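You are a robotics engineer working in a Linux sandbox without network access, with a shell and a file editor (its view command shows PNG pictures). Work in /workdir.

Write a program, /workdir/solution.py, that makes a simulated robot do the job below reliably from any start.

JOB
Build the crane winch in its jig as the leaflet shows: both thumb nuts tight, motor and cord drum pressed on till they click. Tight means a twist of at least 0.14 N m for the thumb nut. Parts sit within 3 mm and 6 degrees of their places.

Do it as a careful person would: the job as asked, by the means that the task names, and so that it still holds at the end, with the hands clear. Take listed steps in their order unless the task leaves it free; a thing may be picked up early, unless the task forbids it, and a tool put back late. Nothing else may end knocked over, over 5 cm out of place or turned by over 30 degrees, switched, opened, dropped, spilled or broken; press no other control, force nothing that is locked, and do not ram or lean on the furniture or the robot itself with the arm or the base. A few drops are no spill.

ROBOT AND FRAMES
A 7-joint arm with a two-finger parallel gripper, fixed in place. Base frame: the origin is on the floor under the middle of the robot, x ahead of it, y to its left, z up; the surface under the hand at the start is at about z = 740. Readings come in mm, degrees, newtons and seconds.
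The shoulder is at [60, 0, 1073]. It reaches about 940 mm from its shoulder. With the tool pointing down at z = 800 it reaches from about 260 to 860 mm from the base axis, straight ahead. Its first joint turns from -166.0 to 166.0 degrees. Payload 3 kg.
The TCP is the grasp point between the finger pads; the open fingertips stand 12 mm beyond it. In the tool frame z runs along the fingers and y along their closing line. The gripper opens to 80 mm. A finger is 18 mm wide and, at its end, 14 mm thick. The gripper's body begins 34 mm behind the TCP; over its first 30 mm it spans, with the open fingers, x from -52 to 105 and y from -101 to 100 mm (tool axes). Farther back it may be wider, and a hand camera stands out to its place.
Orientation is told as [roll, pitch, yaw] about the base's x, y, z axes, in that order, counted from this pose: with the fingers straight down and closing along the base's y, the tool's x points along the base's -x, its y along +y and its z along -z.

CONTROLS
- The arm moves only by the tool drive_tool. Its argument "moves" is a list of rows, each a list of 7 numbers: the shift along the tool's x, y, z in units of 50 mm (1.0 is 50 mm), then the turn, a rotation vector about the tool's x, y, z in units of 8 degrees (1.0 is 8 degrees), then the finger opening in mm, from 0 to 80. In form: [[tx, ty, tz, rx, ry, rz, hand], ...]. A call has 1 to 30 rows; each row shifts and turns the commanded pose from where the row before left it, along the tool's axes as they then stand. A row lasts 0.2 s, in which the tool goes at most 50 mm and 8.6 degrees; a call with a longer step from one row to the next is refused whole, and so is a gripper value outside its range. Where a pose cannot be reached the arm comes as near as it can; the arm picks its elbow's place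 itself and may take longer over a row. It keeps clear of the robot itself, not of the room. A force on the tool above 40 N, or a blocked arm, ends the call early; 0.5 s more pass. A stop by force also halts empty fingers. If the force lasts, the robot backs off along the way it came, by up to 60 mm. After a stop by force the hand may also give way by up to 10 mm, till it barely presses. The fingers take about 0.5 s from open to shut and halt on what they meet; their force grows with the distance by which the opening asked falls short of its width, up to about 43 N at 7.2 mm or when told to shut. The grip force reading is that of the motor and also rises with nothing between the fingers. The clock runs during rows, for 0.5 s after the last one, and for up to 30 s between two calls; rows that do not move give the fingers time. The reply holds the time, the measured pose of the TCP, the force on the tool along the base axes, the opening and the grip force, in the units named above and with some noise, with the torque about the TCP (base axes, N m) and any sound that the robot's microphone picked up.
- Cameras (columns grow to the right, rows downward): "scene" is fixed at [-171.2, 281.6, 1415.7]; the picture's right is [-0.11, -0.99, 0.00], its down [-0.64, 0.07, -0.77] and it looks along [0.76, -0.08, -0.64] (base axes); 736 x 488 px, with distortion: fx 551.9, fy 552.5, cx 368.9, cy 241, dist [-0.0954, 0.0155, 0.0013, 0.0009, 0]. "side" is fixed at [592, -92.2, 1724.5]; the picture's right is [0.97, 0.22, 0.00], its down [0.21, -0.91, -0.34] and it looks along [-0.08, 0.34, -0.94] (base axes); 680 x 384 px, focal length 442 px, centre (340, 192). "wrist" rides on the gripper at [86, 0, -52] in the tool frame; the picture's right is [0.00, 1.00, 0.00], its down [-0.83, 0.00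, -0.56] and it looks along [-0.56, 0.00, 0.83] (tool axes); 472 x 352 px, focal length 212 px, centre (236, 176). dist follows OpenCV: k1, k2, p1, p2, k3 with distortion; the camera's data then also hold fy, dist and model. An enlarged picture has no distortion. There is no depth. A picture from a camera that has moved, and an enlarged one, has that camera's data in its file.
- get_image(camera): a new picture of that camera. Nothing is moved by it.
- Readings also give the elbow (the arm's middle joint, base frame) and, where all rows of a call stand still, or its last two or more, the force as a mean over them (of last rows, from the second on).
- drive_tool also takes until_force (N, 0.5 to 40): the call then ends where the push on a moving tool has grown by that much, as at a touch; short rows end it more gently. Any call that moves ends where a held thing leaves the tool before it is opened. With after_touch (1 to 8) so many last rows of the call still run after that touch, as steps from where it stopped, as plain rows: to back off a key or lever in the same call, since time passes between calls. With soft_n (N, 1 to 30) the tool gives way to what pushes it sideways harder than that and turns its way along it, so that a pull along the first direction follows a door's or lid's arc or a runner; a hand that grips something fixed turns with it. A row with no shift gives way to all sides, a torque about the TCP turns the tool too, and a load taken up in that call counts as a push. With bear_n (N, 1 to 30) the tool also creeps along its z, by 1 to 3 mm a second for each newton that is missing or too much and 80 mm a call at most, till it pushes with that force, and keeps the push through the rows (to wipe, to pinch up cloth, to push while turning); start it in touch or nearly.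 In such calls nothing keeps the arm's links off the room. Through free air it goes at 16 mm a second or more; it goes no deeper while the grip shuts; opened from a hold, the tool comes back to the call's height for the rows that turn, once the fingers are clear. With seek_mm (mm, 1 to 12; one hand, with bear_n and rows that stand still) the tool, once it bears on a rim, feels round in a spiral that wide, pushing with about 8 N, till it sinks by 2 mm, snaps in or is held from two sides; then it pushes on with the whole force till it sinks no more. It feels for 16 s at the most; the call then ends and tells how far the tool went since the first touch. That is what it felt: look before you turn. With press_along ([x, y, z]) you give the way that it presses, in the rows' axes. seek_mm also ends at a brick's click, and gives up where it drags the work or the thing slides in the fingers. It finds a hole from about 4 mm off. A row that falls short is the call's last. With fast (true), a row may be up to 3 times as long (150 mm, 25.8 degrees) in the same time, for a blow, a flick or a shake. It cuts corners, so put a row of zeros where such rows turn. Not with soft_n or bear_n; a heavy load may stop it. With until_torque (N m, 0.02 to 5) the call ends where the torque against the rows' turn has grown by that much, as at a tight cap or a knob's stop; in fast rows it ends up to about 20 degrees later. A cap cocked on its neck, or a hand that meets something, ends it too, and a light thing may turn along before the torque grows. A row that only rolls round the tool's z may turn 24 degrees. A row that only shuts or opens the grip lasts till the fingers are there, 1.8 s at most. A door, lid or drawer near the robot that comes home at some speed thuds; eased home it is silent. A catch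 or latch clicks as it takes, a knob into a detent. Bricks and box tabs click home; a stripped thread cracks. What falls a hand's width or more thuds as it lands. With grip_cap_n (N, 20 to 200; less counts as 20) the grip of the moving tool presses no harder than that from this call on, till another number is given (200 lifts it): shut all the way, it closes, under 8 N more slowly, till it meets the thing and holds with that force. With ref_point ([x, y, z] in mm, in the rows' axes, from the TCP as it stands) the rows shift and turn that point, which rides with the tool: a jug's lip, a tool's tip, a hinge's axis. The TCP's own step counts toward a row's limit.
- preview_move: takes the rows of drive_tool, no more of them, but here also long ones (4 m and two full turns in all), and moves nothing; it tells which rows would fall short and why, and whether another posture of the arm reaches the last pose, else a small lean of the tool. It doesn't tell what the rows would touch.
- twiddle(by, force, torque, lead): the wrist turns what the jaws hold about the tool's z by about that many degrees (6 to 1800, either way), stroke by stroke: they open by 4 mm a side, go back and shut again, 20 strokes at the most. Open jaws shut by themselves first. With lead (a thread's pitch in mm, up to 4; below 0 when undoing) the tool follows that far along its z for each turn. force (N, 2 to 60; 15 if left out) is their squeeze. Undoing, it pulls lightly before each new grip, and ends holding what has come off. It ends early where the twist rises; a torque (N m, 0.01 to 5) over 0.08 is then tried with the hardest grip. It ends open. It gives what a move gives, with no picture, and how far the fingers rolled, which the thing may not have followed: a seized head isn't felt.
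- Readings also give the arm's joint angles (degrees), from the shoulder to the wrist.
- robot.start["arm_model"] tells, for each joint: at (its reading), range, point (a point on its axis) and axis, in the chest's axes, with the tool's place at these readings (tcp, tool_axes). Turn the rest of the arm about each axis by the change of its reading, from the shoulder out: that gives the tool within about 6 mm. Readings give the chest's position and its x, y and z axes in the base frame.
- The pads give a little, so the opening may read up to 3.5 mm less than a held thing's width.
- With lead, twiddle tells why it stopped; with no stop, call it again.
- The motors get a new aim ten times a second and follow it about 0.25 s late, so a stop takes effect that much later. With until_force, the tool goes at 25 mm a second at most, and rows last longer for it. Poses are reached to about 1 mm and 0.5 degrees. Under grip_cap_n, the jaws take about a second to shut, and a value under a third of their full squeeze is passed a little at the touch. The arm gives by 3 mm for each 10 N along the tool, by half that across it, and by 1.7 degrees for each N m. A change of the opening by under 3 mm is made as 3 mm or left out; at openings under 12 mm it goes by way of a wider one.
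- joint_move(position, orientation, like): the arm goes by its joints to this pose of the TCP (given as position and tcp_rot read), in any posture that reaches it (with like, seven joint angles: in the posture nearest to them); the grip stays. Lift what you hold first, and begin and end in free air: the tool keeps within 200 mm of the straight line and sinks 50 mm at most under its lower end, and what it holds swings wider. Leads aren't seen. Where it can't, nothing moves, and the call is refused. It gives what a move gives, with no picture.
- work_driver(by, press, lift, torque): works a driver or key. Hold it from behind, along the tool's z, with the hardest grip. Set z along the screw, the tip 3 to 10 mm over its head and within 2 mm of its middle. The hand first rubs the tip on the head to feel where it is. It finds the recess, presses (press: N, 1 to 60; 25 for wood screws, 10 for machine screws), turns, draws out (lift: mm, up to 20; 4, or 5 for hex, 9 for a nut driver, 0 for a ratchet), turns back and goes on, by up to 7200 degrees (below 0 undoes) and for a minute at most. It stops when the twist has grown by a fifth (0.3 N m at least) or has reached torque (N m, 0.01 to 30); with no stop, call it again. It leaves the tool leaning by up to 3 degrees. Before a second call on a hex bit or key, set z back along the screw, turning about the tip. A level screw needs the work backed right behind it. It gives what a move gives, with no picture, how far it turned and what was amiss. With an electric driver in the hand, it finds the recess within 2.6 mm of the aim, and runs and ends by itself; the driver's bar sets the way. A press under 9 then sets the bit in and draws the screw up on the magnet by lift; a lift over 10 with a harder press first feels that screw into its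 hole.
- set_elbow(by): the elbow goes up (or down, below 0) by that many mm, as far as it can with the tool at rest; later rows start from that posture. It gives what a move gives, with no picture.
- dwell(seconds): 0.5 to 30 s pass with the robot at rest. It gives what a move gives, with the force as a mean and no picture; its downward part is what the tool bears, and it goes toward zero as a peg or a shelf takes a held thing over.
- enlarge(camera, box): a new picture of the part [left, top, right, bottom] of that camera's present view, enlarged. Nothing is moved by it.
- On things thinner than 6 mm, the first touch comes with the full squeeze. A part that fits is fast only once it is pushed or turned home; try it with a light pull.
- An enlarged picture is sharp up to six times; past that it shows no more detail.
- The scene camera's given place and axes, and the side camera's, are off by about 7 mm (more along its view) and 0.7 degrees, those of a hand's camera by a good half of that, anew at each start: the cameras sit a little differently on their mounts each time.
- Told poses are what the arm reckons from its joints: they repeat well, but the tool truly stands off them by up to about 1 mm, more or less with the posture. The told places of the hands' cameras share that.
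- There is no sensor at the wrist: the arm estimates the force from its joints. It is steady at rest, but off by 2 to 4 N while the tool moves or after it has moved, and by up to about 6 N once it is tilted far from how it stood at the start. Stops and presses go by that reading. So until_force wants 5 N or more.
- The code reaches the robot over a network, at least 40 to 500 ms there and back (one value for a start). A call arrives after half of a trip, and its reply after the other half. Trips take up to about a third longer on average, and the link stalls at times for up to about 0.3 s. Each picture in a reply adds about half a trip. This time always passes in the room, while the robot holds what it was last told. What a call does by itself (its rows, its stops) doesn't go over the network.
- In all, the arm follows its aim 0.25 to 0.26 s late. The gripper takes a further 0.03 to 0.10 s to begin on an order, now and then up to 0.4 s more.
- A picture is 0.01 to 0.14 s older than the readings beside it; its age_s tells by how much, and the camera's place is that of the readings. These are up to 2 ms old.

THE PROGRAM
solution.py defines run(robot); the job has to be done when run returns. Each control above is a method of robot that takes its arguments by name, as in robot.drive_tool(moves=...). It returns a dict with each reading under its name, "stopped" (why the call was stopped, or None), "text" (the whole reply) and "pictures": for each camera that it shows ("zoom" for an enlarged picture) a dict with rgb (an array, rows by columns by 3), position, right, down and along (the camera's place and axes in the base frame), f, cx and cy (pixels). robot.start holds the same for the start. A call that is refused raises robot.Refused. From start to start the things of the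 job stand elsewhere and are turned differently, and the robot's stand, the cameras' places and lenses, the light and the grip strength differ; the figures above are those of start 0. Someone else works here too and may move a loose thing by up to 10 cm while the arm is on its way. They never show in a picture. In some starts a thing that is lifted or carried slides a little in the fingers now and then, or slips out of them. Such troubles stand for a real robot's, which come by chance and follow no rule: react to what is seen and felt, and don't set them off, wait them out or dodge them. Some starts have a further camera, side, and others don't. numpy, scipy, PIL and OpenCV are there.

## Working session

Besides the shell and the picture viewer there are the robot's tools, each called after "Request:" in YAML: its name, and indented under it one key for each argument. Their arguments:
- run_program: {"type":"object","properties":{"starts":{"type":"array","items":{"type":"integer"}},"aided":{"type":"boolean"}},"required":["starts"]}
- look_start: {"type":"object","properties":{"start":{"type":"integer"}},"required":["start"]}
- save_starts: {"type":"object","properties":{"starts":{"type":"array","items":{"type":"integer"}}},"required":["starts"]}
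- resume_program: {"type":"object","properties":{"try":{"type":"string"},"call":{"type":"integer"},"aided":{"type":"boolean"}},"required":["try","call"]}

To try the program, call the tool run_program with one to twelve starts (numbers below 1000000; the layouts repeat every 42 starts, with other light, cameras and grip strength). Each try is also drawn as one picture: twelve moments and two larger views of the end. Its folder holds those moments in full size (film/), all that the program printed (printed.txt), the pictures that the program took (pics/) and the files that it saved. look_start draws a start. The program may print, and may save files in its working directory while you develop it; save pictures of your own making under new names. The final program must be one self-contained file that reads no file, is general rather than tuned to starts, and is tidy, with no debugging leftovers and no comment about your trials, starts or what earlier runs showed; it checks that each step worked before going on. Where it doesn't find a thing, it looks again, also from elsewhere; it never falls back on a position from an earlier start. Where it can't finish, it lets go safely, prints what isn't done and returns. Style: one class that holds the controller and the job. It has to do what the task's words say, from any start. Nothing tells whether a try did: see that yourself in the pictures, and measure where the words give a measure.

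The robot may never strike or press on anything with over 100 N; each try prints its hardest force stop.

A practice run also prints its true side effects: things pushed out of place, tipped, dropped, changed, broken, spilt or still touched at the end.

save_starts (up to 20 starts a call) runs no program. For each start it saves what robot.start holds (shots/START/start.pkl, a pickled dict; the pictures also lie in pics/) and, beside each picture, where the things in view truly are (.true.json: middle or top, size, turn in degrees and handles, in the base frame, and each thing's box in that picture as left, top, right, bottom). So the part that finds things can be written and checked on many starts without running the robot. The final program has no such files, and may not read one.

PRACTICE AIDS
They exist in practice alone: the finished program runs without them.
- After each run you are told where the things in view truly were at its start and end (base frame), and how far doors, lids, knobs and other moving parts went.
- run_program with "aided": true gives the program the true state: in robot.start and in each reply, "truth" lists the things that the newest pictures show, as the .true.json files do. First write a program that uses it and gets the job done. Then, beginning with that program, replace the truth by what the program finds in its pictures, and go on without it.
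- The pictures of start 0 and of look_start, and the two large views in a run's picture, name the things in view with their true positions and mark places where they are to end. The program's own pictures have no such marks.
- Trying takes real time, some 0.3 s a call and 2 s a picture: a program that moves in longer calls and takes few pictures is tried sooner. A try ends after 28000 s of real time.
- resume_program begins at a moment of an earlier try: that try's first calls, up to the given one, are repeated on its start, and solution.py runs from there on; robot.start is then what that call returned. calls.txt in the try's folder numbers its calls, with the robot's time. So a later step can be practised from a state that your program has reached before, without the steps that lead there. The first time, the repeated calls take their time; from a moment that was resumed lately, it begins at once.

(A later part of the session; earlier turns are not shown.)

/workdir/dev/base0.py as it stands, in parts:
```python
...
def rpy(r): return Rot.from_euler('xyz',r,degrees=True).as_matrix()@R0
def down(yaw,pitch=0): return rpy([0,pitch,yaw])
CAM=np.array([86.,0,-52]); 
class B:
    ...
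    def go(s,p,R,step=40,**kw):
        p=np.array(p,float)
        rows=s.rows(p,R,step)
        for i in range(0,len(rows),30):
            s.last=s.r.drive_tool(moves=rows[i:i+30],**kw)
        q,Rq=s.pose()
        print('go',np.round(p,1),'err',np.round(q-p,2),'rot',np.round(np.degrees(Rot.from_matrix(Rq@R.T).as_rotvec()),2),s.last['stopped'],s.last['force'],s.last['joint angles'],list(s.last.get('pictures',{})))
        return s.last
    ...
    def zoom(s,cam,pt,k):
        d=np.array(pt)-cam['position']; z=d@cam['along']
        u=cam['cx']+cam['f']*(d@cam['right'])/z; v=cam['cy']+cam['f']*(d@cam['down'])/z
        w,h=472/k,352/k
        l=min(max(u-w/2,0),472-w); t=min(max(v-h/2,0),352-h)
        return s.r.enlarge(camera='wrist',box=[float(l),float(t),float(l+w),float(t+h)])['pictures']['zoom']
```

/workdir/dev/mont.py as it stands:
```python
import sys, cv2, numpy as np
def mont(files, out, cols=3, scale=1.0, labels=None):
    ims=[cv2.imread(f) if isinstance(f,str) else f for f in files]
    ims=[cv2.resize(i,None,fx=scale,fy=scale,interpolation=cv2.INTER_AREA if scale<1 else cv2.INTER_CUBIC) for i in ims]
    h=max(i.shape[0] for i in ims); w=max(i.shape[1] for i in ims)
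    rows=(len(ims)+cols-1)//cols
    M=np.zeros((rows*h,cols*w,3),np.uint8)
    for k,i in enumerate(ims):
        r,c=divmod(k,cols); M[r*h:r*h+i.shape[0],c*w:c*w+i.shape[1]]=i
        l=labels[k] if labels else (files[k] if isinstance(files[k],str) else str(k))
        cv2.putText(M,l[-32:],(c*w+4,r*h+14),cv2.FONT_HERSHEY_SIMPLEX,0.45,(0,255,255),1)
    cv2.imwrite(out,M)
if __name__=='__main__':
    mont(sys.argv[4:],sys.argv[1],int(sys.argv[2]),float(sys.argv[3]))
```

View /workdir/dev/m1.png

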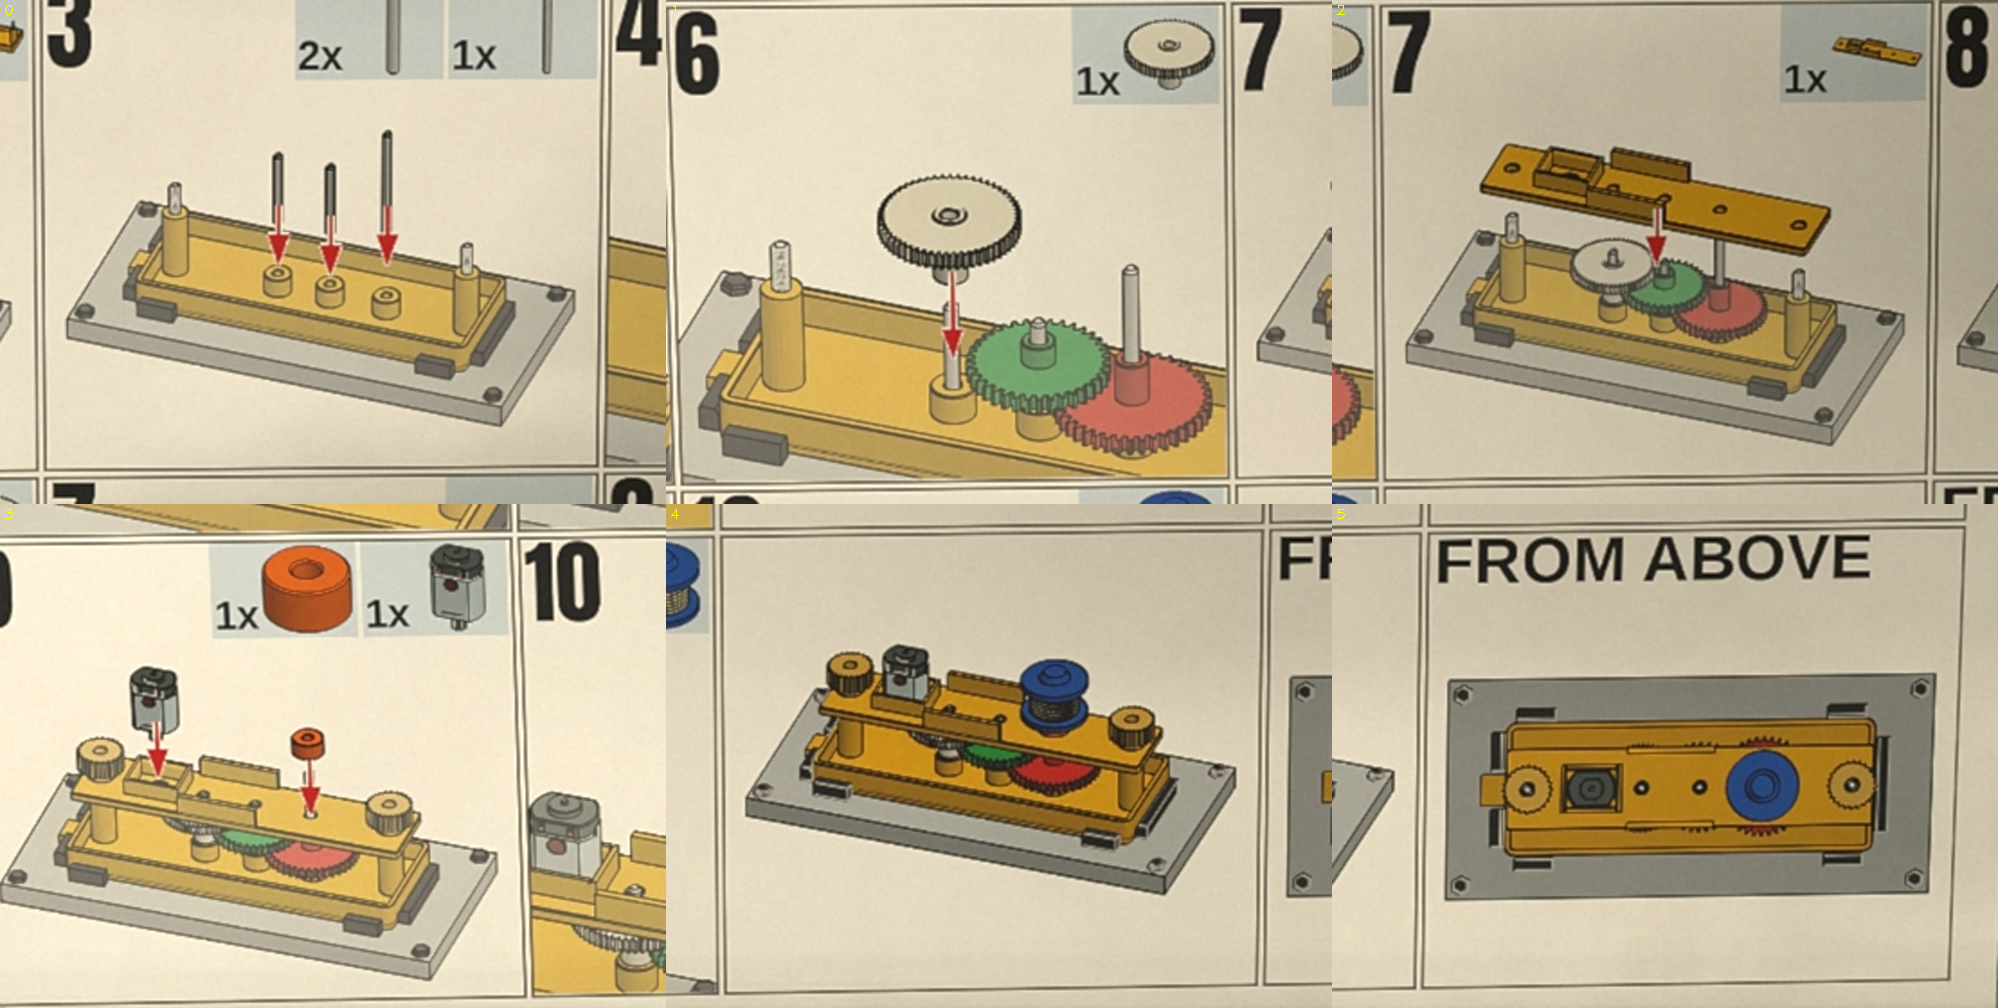

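```bash
cd /workdir
cat > dev/camu.py <<'EOF'
import numpy as np, cv2, json, pickle
def load(path):
    c=json.load(open(path[:-4]+'.json'))
    for k in ('position','right','down','along'): c[k]=np.array(c[k],float)
    c['rgb']=cv2.imread(path)[...,::-1].copy()
    return c
def ray(c,uv):
    uv=np.array(uv,float).reshape(-1,2)
    if 'dist' in c:
        K=np.array([[c['f'],0,c['cx']],[0,c['fy'],c['cy']],[0,0,1]])
        n=cv2.undistortPoints(uv.reshape(-1,1,2),K,np.array(c['dist'],float)).reshape(-1,2)
    else: n=(uv-[c['cx'],c['cy']])/c['f']
    return n[:,:1]*c['right']+n[:,1:]*c['down']+c['along']
def onz(c,uv,z):
    d=ray(c,uv); return c['position']+d*((z-c['position'][2])/d[:,2:])
EOF
python3 - <<'EOF'
import sys; sys.path.insert(0,'/workdir/dev')
from camu import *
c=load('/workdir/shots/7/pics/000_scene.png')
print(onz(c,np.array([[311,240],[290,206],[363,245],[334,276],[260,226]])/0.8,750))
EOF
```

```text
[[333.13222611 519.0889146  750.        ]
 [230.11971053 569.04284539 750.        ]
 [424.65616471 579.2400478  750.        ]
 [428.70342189 474.2394794  750.        ]
 [222.85371664 478.3776445  750.        ]]
```

```bash
cd /workdir; cat >> dev/base0.py <<'EOF'
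    def view(s,pt,yaw,elev,camz,zooms,name='',pitch=0):
        pt=np.array(pt,float); R=down(yaw,pitch)
        f=np.array([np.cos(np.radians(yaw)),np.sin(np.radians(yaw)),0])
        cam=pt-f*(camz-pt[2])/np.tan(np.radians(elev)); cam[2]=camz
        p=cam-R@CAM
        s.go(p,R)
        c=dict(position=np.array(s.last['position'])+rpy(s.last['tcp_rot'])@CAM,f=211.7,cx=236,cy=176)
        Rm=rpy(s.last['tcp_rot']); c['right']=Rm@[0,1,0]; c['down']=Rm@[-.828,0,-.561]; c['along']=Rm@[-.561,0,.828]
        for z in zooms:
            if np.isscalar(z): q,k=pt,z
            else: q,k=z
            pic=s.zoom(c,q,k)
            s.n+=1
            pickle.dump((pic,{k:v for k,v in s.last.items() if k not in('pictures',)}),open(f'v{s.n:03d}_{name}.pkl','wb'))
EOF
cat dev/base0.py > solution.py; cat >> solution.py <<'EOF'
def run(robot):
    b=B(robot)
    b.go([0,400,900],down(60))
    br=[91,356,745]
    b.view(br,107,75,870,[1.2],'bridge')
    b.view(br,107,40,840,[1.6],'bridge')
    b.view(br,17,45,850,[2],'bridge')
    b.view(br,197,45,850,[2],'bridge')
    cs=[85,537,750]
    b.view(cs,153,45,870,[1.7],'case')
    b.view(cs,63,75,870,[1.1],'case')
    b.view(cs,63,40,870,[1.9],'case')
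    b.view(cs,20,45,870,[1.7],'case')
    jg=[327,525,750]
    b.view(jg,90,70,890,[1.1],'jig')
    b.view(jg,90,40,860,[1.6],'jig')
    b.view(jg,30,45,880,[1.5],'jig')
    b.view(jg,150,45,880,[1.5],'jig')
    for nm,p,k in (('drum',[303,378,752],4),('spacer',[261,286,744],6),('nut',[387,294,747],6)):
        b.view(p,60,80,850,[k*0.8],nm)
        b.view(p,60,28,835,[6],nm)
    tr=[572,577,750]
    b.go([450,450,900],down(60))
    b.view(tr,102,70,900,[1.1],'tray')
    items=[[514,542,756],[577,556,756],[641,569,756],[493,589,775],[537,598,763],[634,616,766]]
    b.view(tr,102,30,870,[1.9]+[(i,5) for i in items],'tray')
    b.view(tr,42,45,890,[1.7]+[(i,4.5) for i in items],'tray')
EOF
```

```text
(no output)
```

Request:
run_program:
  starts: [7]
  aided: true

```text
start 7: the program ran to its end; ended at 53 s after 56 calls; force stops 0; side effects: none; picture: runs/004_start7/film.png
truly, at the start (base frame, mm): winch case middle [85.0, 537.0, 763.0], turned -27.0 degrees; long shaft middle [493.0, 589.0, 775.0], turned -168.0 degrees; short shaft middle [537.0, 598.0, 763.0], turned -168.0 degrees; short shaft middle [581.0, 608.0, 763.0], turned -168.0 degrees; red gear middle [577.0, 556.0, 756.0], turned -168.0 degrees; green gear middle [641.0, 569.0, 756.0], turned -168.0 degrees; white gear middle [514.0, 542.0, 756.0], turned -168.0 degrees; bridge plate middle [91.0, 356.0, 746.0], turned 17.0 degrees; spacer middle [261.0, 286.0, 744.0], turned 25.0 degrees; thumb nut middle [397.0, 415.0, 747.0], turned -114.0 degrees; thumb nut middle [387.0, 294.0, 747.0], turned -129.0 degrees; winch motor middle [634.0, 616.0, 766.0], turned 12.0 degrees; cord drum middle [303.0, 378.0, 752.0], turned -99.0 degrees; centre column middle [-200.0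, 517.0, 801.0], turned 0.0 degrees; top knob middle [-215.0, 362.0, 755.0], turned 0.0 degrees; collar middle [-205.0, 432.0, 744.0], turned 180.0 degrees
truly, at the end (base frame, mm): winch case middle [85.0, 537.0, 763.0], turned -27.0 degrees; long shaft middle [493.0, 589.0, 775.0], turned -168.0 degrees; short shaft middle [537.0, 598.0, 763.0], turned -168.0 degrees; short shaft middle [581.0, 608.0, 763.0], turned -168.0 degrees; red gear middle [577.0, 556.0, 756.0], turned -168.0 degrees; green gear middle [641.0, 569.0, 756.0], turned -168.0 degrees; white gear middle [514.0, 542.0, 756.0], turned -168.0 degrees; bridge plate middle [91.0, 356.0, 746.0], turned 17.0 degrees; spacer middle [261.0, 286.0, 744.0], turned 25.0 degrees; thumb nut middle [397.0, 415.0, 747.0], turned -114.0 degrees; thumb nut middle [387.0, 294.0, 747.0], turned -129.0 degrees; winch motor middle [634.0, 616.0, 766.0], turned 12.0 degrees; cord drum middle [303.0, 378.0, 752.0], turned -99.0 degrees; gear stand middle [573.0, 575.0, 749.0], turned 12.0 degrees; leaflet middle [219.0, 773.0, 873.0], turned -1.0 degrees
-20.5 ] rot [  0.64   0.16 125.  ] None [0.1, -0.9, 0.5] [161.6, 27.0, -62.2, 156.0, 68.3, 26.2, 118.3] []
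go [109.4 585.  818. ] err [0.25 0.32 0.5 ] rot [-0.22  0.   -0.1 ] None [0.6, -0.9, 1.0] [121.1, 36.1, -35.7, 116.9, 34.2, 37.8, -0.3] []
go [ 59.1 486.2 818. ] err [-0.52 -0.6  -0.7 ] rot [ 0.31 -0.27  0.1 ] None [-1.1, -0.1, -0.2] [133.9, 24.1, -39.2, 138.2, 34.6, 26.6, 2.6] []
go [ 53.1 525.4 818. ] err [-0.05  0.03  0.  ] rot [ 0.   0.  -0.1] None [0.0, -0.2, 0.5] [139.2, 32.5, -45.3, 129.3, 42.7, 34.3, 41.5] []
go [327. 560. 838.] err [ 0.7   0.56 -1.  ] rot [-0.2 -0.   0.4] None [-1.1, -0.6, 0.2] [96.9, 37.5, -34.0, 109.8, 30.4, 42.1, -45.2] []
go [327.  479.9 808. ] err [-1.4  -0.81  0.8 ] rot [ 0.2 -0.2 -0.5] None [-0.4, -0.2, 0.8] [97.3, 31.8, -34.0, 125.5, 34.1, 31.6, -51.9] []
go [288.9 503.  828. ] err [ 0.31  0.6  -0.7 ] rot [-0.08  0.53 -0.3 ] None [0.4, -0.5, 0.9] [112.5, 35.0, -45.7, 123.6, 42.0, 38.7, 7.4] []
go [365.1 503.  828. ] err [0.09 0.4  0.5 ] rot [-0.03 -0.45  0.4 ] None [0.1, -0.8, -0.2] [82.7, 30.8, -23.5, 118.3, 20.4, 34.6, -105.2] []
go [337.4 437.5 798. ] err [-0.16  0.09  0.9 ] rot [0.11 0.4  0.1 ] None [0.5, -1.0, 0.4] [99.6, 31.8, -38.1, 130.3, 41.1, 30.3, -31.2] []
go [267.9 317.3 783. ] err [-0.75 -0.09  0.7 ] rot [ 0.25 -0.37  0.2 ] None [-0.5, -0.9, -0.1] [102.5, 19.2, -34.5, 154.6, 49.5, 13.8, -39.3] []
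go [294.7 344.3 798. ] err [ 0.65 -0.29 -0.8 ] rot [-0.48  0.16 -0.2 ] None [-1.0, -0.3, 1.2] [105.3, 21.3, -41.3, 148.9, 43.2, 20.6, -35.2] []
go [218.4 212.3 783. ] err [-0.23  0.44 -0.2 ] rot [ 0.12 -0.19 -0.2 ] None [0.0, -1.1, 0.2] [93.4, 9.9, -20.6, 169.5, 72.9, 3.4, -59.5] []
go [420.9 352.7 798. ] err [ 0.08  0.55 -0.7 ] rot [-0.43  0.25  0.4 ] None [0.4, -1.9, 0.6] [88.3, 31.2, -39.4, 132.5, 41.5, 29.6, -44.9] []
go [347.2 225.1 783. ] err [-0.65  0.85 -0.7 ] rot [ 0.53 -0.08  0.  ] None [0.6, 0.1, 0.4] [84.7, 18.4, -34.4, 156.3, 54.0, 13.1, -61.5] []
go [450. 450. 900.] err [ 1.3 -1.  -0.4] rot [-0.27 -0.07 -0.3 ] None [-1.6, -0.2, 1.0] [94.8, 30.9, -48.2, 115.6, 31.0, 47.3, -31.1] []
go [565.5 607.7 848. ] err [-0.47 -0.02 -0.9 ] rot [ 0.22 -0.06 -0.1 ] None [-0.7, -0.3, -0.3] [64.8, 66.8, -29.4, 51.1, 29.3, 67.8, -61.5] []
go [597.3 457.8 818. ] err [ 0.57 -0.12  0.8 ] rot [ 0.22 -0.06  0.1 ] None [0.0, 0.2, -0.1] [65.2, 51.5, -31.0, 86.8, 31.6, 50.5, -78.7] []
go [531.9 540.9 838. ] err [ 0.03  0.43 -0.5 ] rot [-0.41  0.31 -0.2 ] None [1.2, -0.4, 1.3] [79.3, 55.9, -41.1, 81.8, 39.9, 57.9, -12.9] []
```

```bash
cd /workdir; ls runs/004_start7/ | tr '\n' ' '; head -8 runs/004_start7/printed.txt; cat > dev/pk.py <<'EOF'
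import pickle,glob,sys,cv2,numpy as np
sys.path.insert(0,'/workdir/dev')
from mont import mont
def V(run,n):
    f=glob.glob(f'/workdir/runs/{run}*/v{n:03d}_*.pkl')[0]
    return pickle.load(open(f,'rb'))[0]
def show(run,ns,out='/workdir/dev/m1.png',cols=2,scale=2,flip=False):
    mont([V(run,n)['rgb'][...,::-1].copy() if not flip else V(run,n)['rgb'][::-1,::-1,::-1].copy() for n in ns],out,cols,scale,[str(n) for n in ns])
EOF
python3 -c "
import sys; sys.path.insert(0,'dev')
from pk import *
show('004',[1,2,3,4]); show('004',[6,7,8,9],'dev/m2.png')"
```

```text
calls.txt film film.png pics printed.txt solution.py v001_bridge.pkl v002_bridge.pkl v003_bridge.pkl v004_bridge.pkl v005_case.pkl v006_case.pkl v007_case.pkl v008_case.pkl v009_jig.pkl v010_jig.pkl v011_jig.pkl v012_jig.pkl v013_drum.pkl v014_drum.pkl v015_spacer.pkl v016_spacer.pkl v017_nut.pkl v018_nut.pkl v019_tray.pkl v020_tray.pkl v021_tray.pkl v022_tray.pkl v023_tray.pkl v024_tray.pkl v025_tray.pkl v026_tray.pkl v027_tray.pkl v028_tray.pkl v029_tray.pkl v030_tray.pkl v031_tray.pkl v032_tray.pkl v033_tray.pkl go [  0. 400. 900.] err [-0.4  0.6 -0.2] rot [-0.17  0.1  -0.1 ] None [1.2, -0.8, 0.5] [73.7, -6.2, 25.7, 155.0, 5.5, 30.9, 34.7] []
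go [ 75.6 406.2 818. ] err [-0.25 -0.11  0.5 ] rot [ 0.03 -0.1   0.4 ] None [-0.2, -0.6, 1.3] [66.0, 10.0, 19.3, 154.3, -12.1, 16.5, -10.8] []
go [ 99. 330. 788.] err [ 0.04 -0.17 -0.8 ] rot [ 0.25 -0.13 -0.4 ] None [0.0, -1.5, 0.4] [67.4, 10.0, 9.8, 165.6, -22.6, 4.6, -7.0] []
go [ 72.8 350.4 798. ] err [-0.43  0.16  0.  ] rot [-0.35  0.1  -0.2 ] None [0.0, -1.4, -0.1] [91.7, 8.4, -2.9, 163.4, 3.3, 8.6, 68.7] []
go [109.2 361.6 798. ] err [-15.37  -4.56  -0.4 ] rot [ 0.53  0.43 80.9 ] None [0.1, -0.9, 0.6] [161.6, 27.1, -62.2, 156.0, 68.3, 26.2, 118.3] []
go [115.3 521.6 818. ] err [ -21.49 -164.66  -20.5 ] rot [  0.64   0.16 125.  ] None [0.1, -0.9, 0.5] [161.6, 27.0, -62.2, 156.0, 68.3, 26.2, 118.3] []
go [109.4 585.  818. ] err [0.25 0.32 0.5 ] rot [-0.22  0.   -0.1 ] None [0.6, -0.9, 1.0] [121.1, 36.1, -35.7, 116.9, 34.2, 37.8, -0.3] []
go [ 59.1 486.2 818. ] err [-0.52 -0.6  -0.7 ] rot [ 0.31 -0.27  0.1 ] None [-1.1, -0.1, -0.2] [133.9, 24.1, -39.2, 138.2, 34.6, 26.6, 2.6] []
```

View /workdir/dev/m1.png

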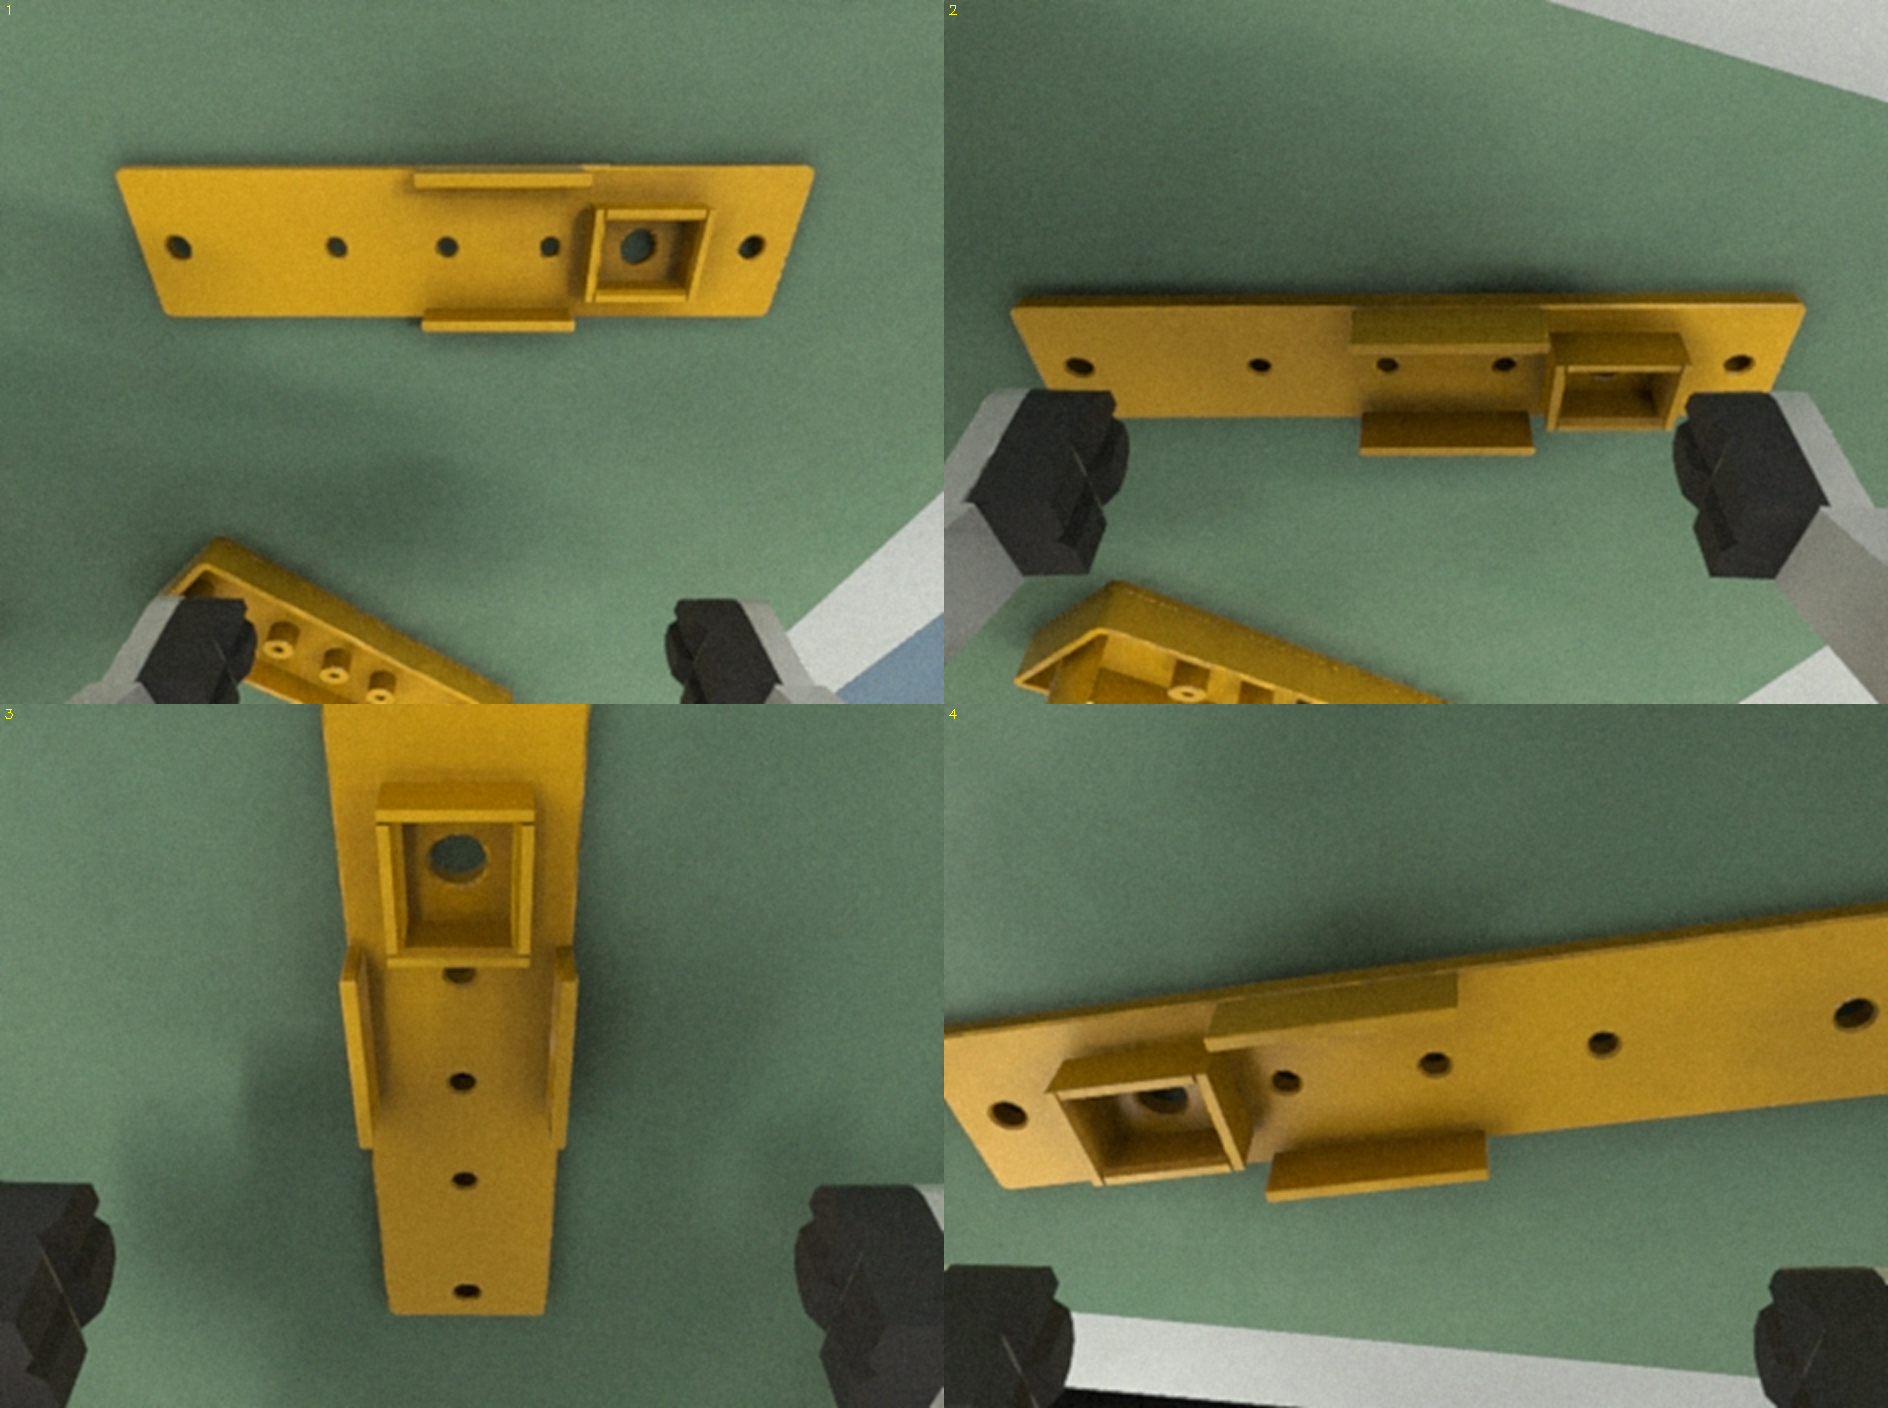

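View /workdir/dev/m2.png

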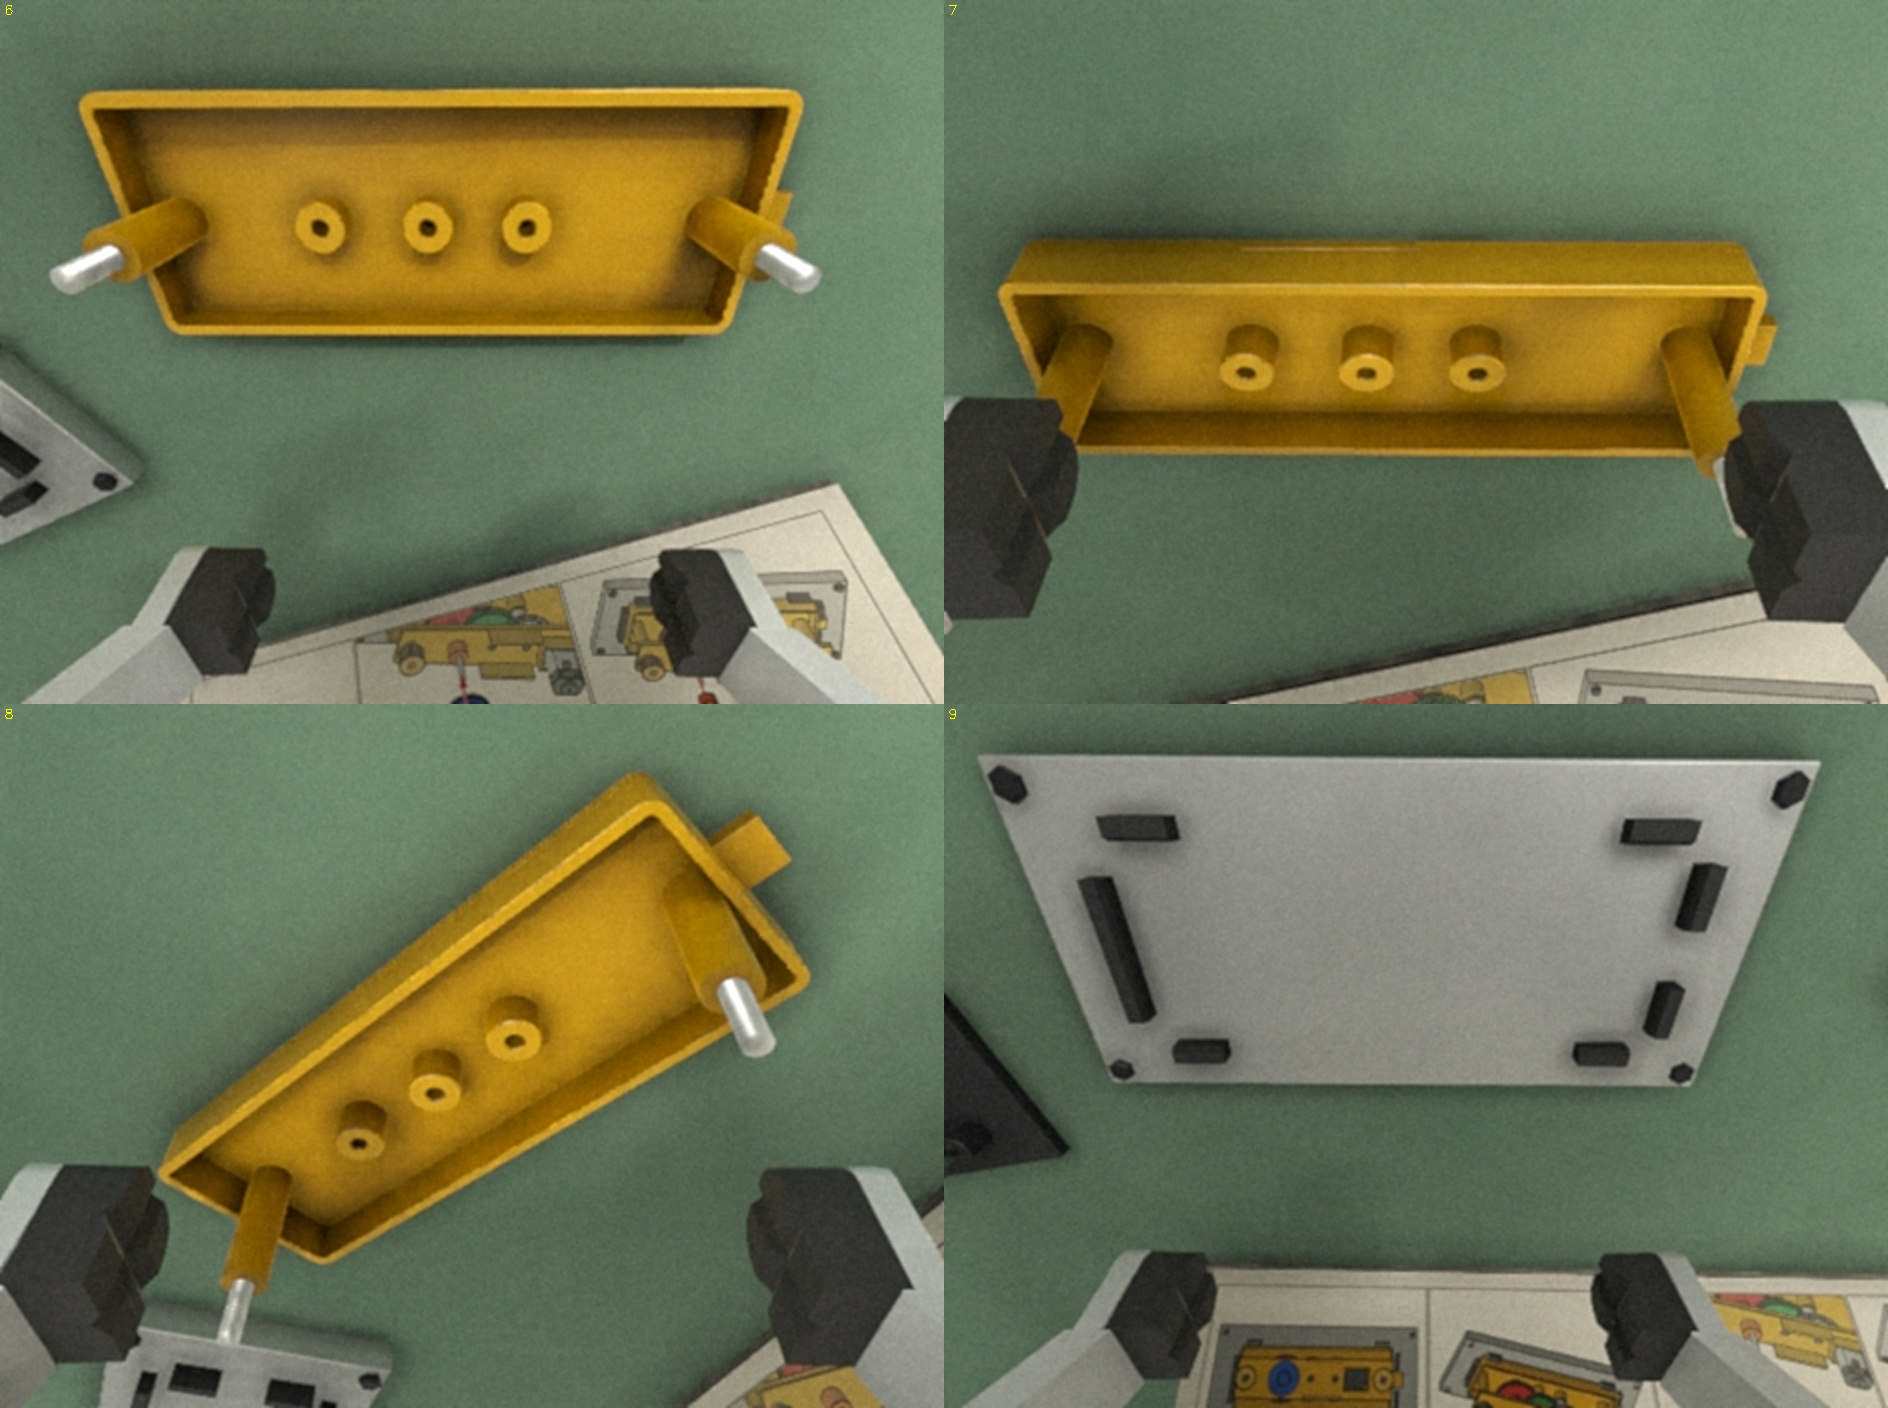

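```bash
cd /workdir; python3 -c "
import sys; sys.path.insert(0,'dev')
from pk import *
show('004',[10,11,13,14,15,16,17,18,19,20,27,21],cols=4,scale=1,flip=True); show('004',[22,23,24,25,26,28,29,30,31,32,33],'dev/m2.png',cols=4,scale=1,flip=True)"
```

```text
(no output)
```

View /workdir/dev/m1.png

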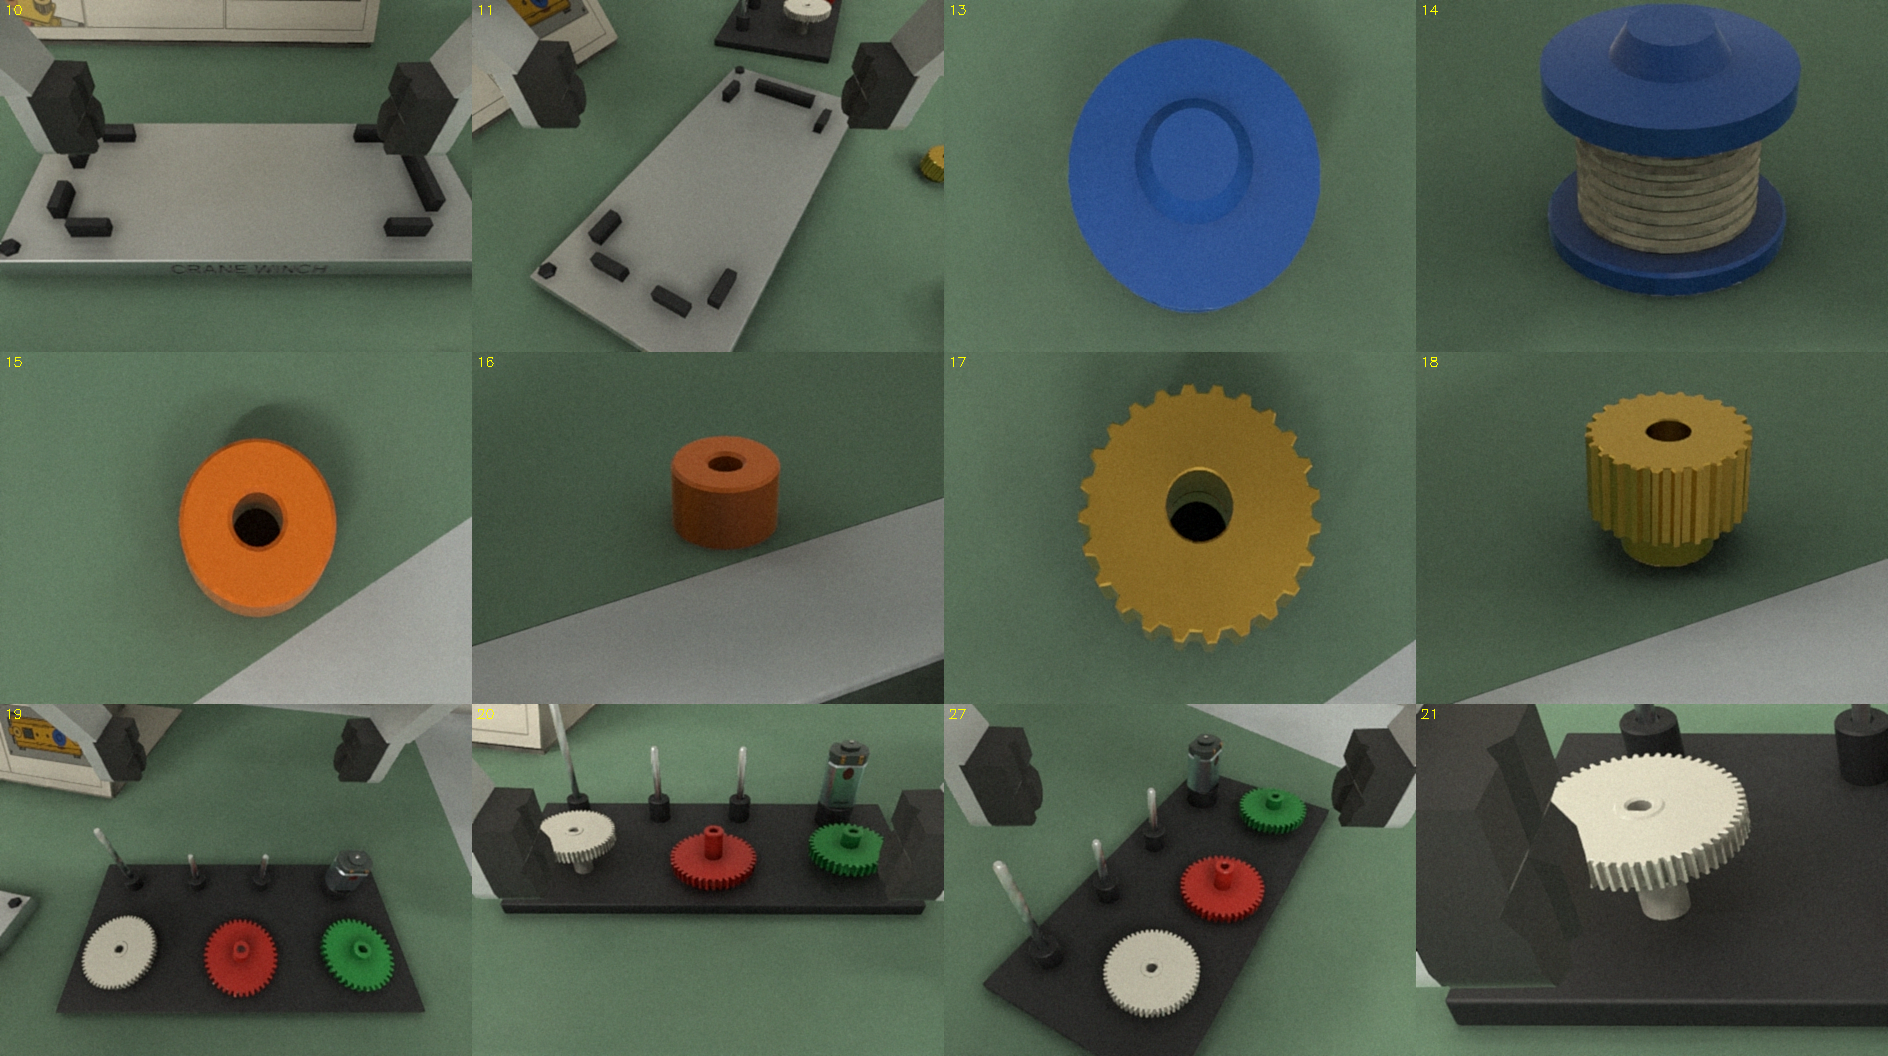

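View /workdir/dev/m2.png

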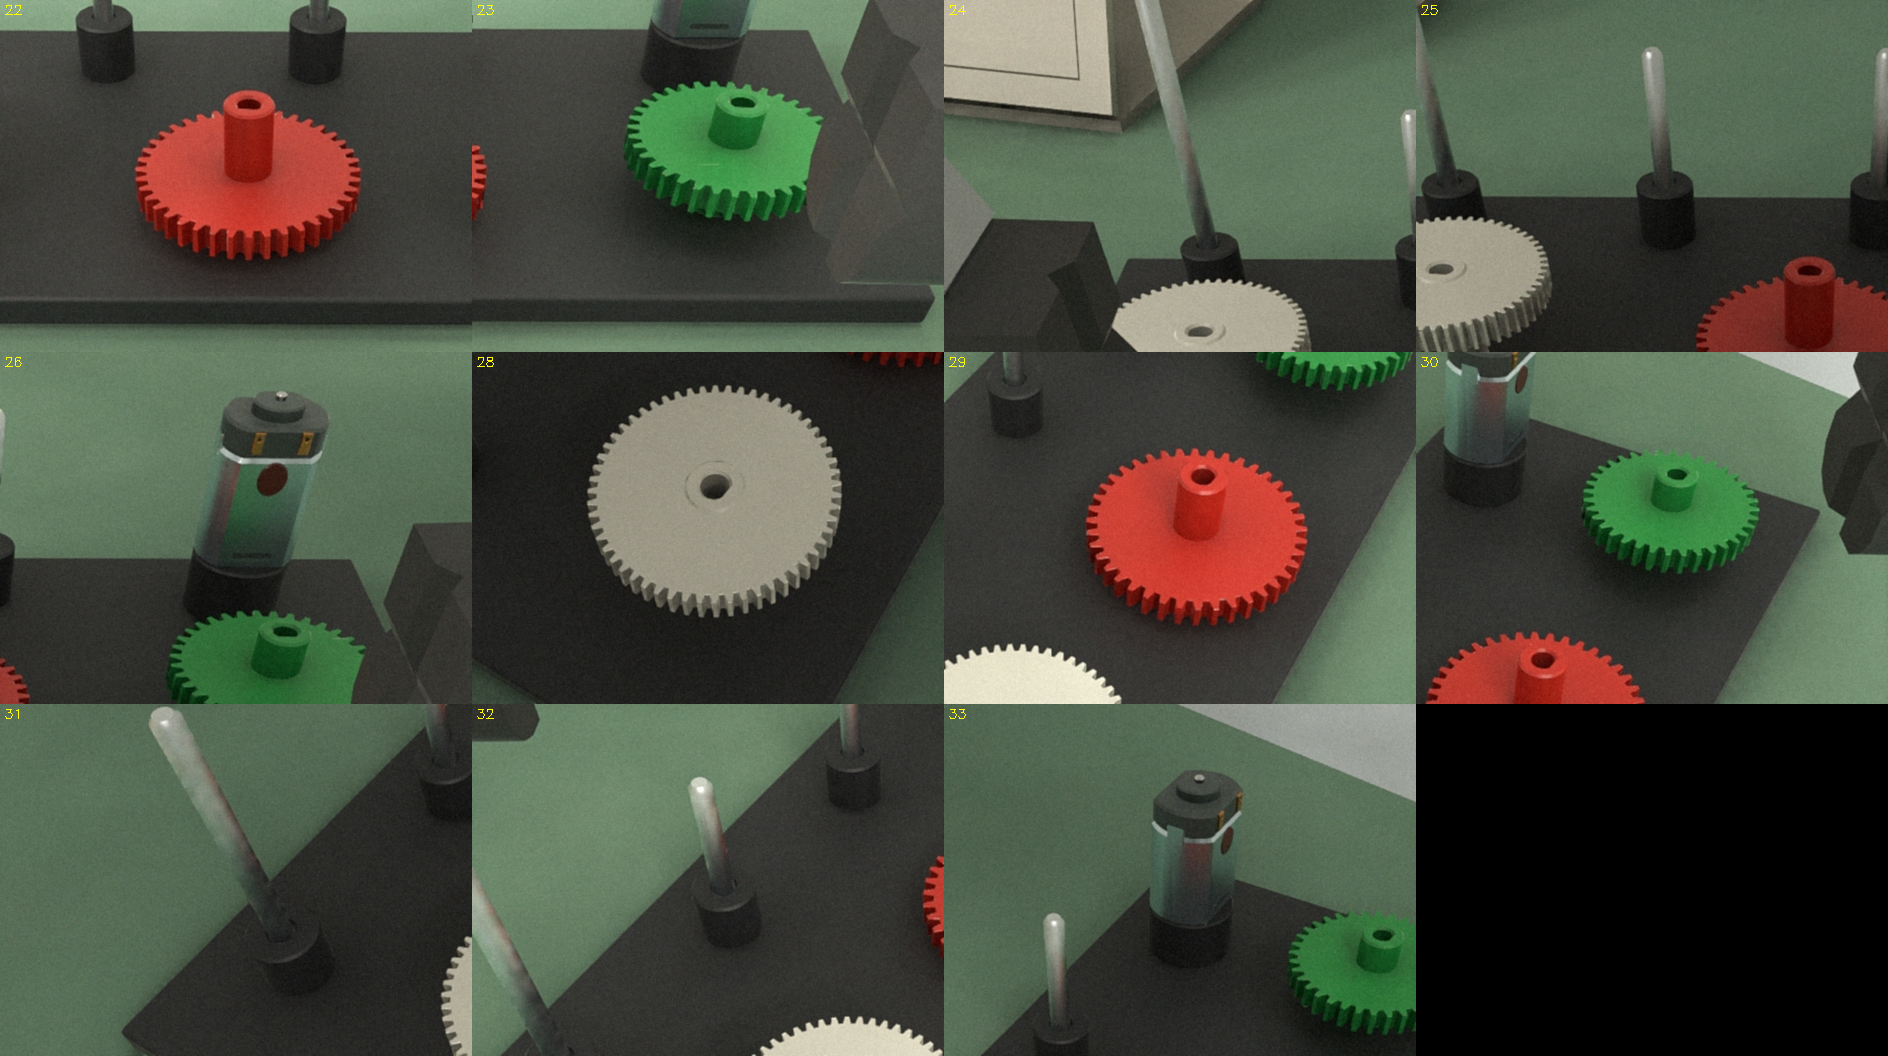

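```bash
cd /workdir; cat dev/base0.py > solution.py; cat >> solution.py <<'EOF'
def run(robot):
    b=B(robot)
    b.go([350,400,900],down(60))
    for nm,p in (('white',[514,542,766]),('red',[577,556,766]),('green',[641,569,766])):
        b.view(p,102,88,872 if nm!='white' else 880,[6],nm)
    b.go([550,550,900],down(102))
    b.view([493,589,804],102,85,890,[6],'long')
    b.view([537,598,781],102,85,880,[6],'short')
    b.view([634,616,785],102,85,880,[6],'motor')
    for yaw in (12,102,192):
        b.go([537,598,900],down(yaw))
        b.view([537,598,770],yaw,42,885,[6,([493,589,790],6),([634,616,770],6)],'short')
    b.go([450,450,900],down(120))
    b.go([350,350,900],down(45))
    for g in (80,0):
        b.grip=g
        for yaw in (20,110):
            b.go([350,350,900],down(yaw))
            b.go([350,350,900],down(yaw))
            c=robot.start['pictures']['scene']
            d=np.array([350,350,945])-c['position']; z=d@c['along']
            u=c['cx']+c['f']*(d@c['right'])/z; v=c['cy']+c['f']*(d@c['down'])/z
            pic=robot.enlarge(camera='scene',box=[u-135,v-90,u+135,v+90])['pictures']['zoom']
            b.n+=1; pickle.dump((pic,b.last),open(f'v{b.n:03d}_hand.pkl','wb'))
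        print(b.last['text'])
    pic=robot.enlarge(camera='wrist',box=[177,235,295,323])['pictures']['zoom']
    b.n+=1; pickle.dump((pic,b.last),open(f'v{b.n:03d}_hand.pkl','wb'))
EOF
```

```text
(no output)
```

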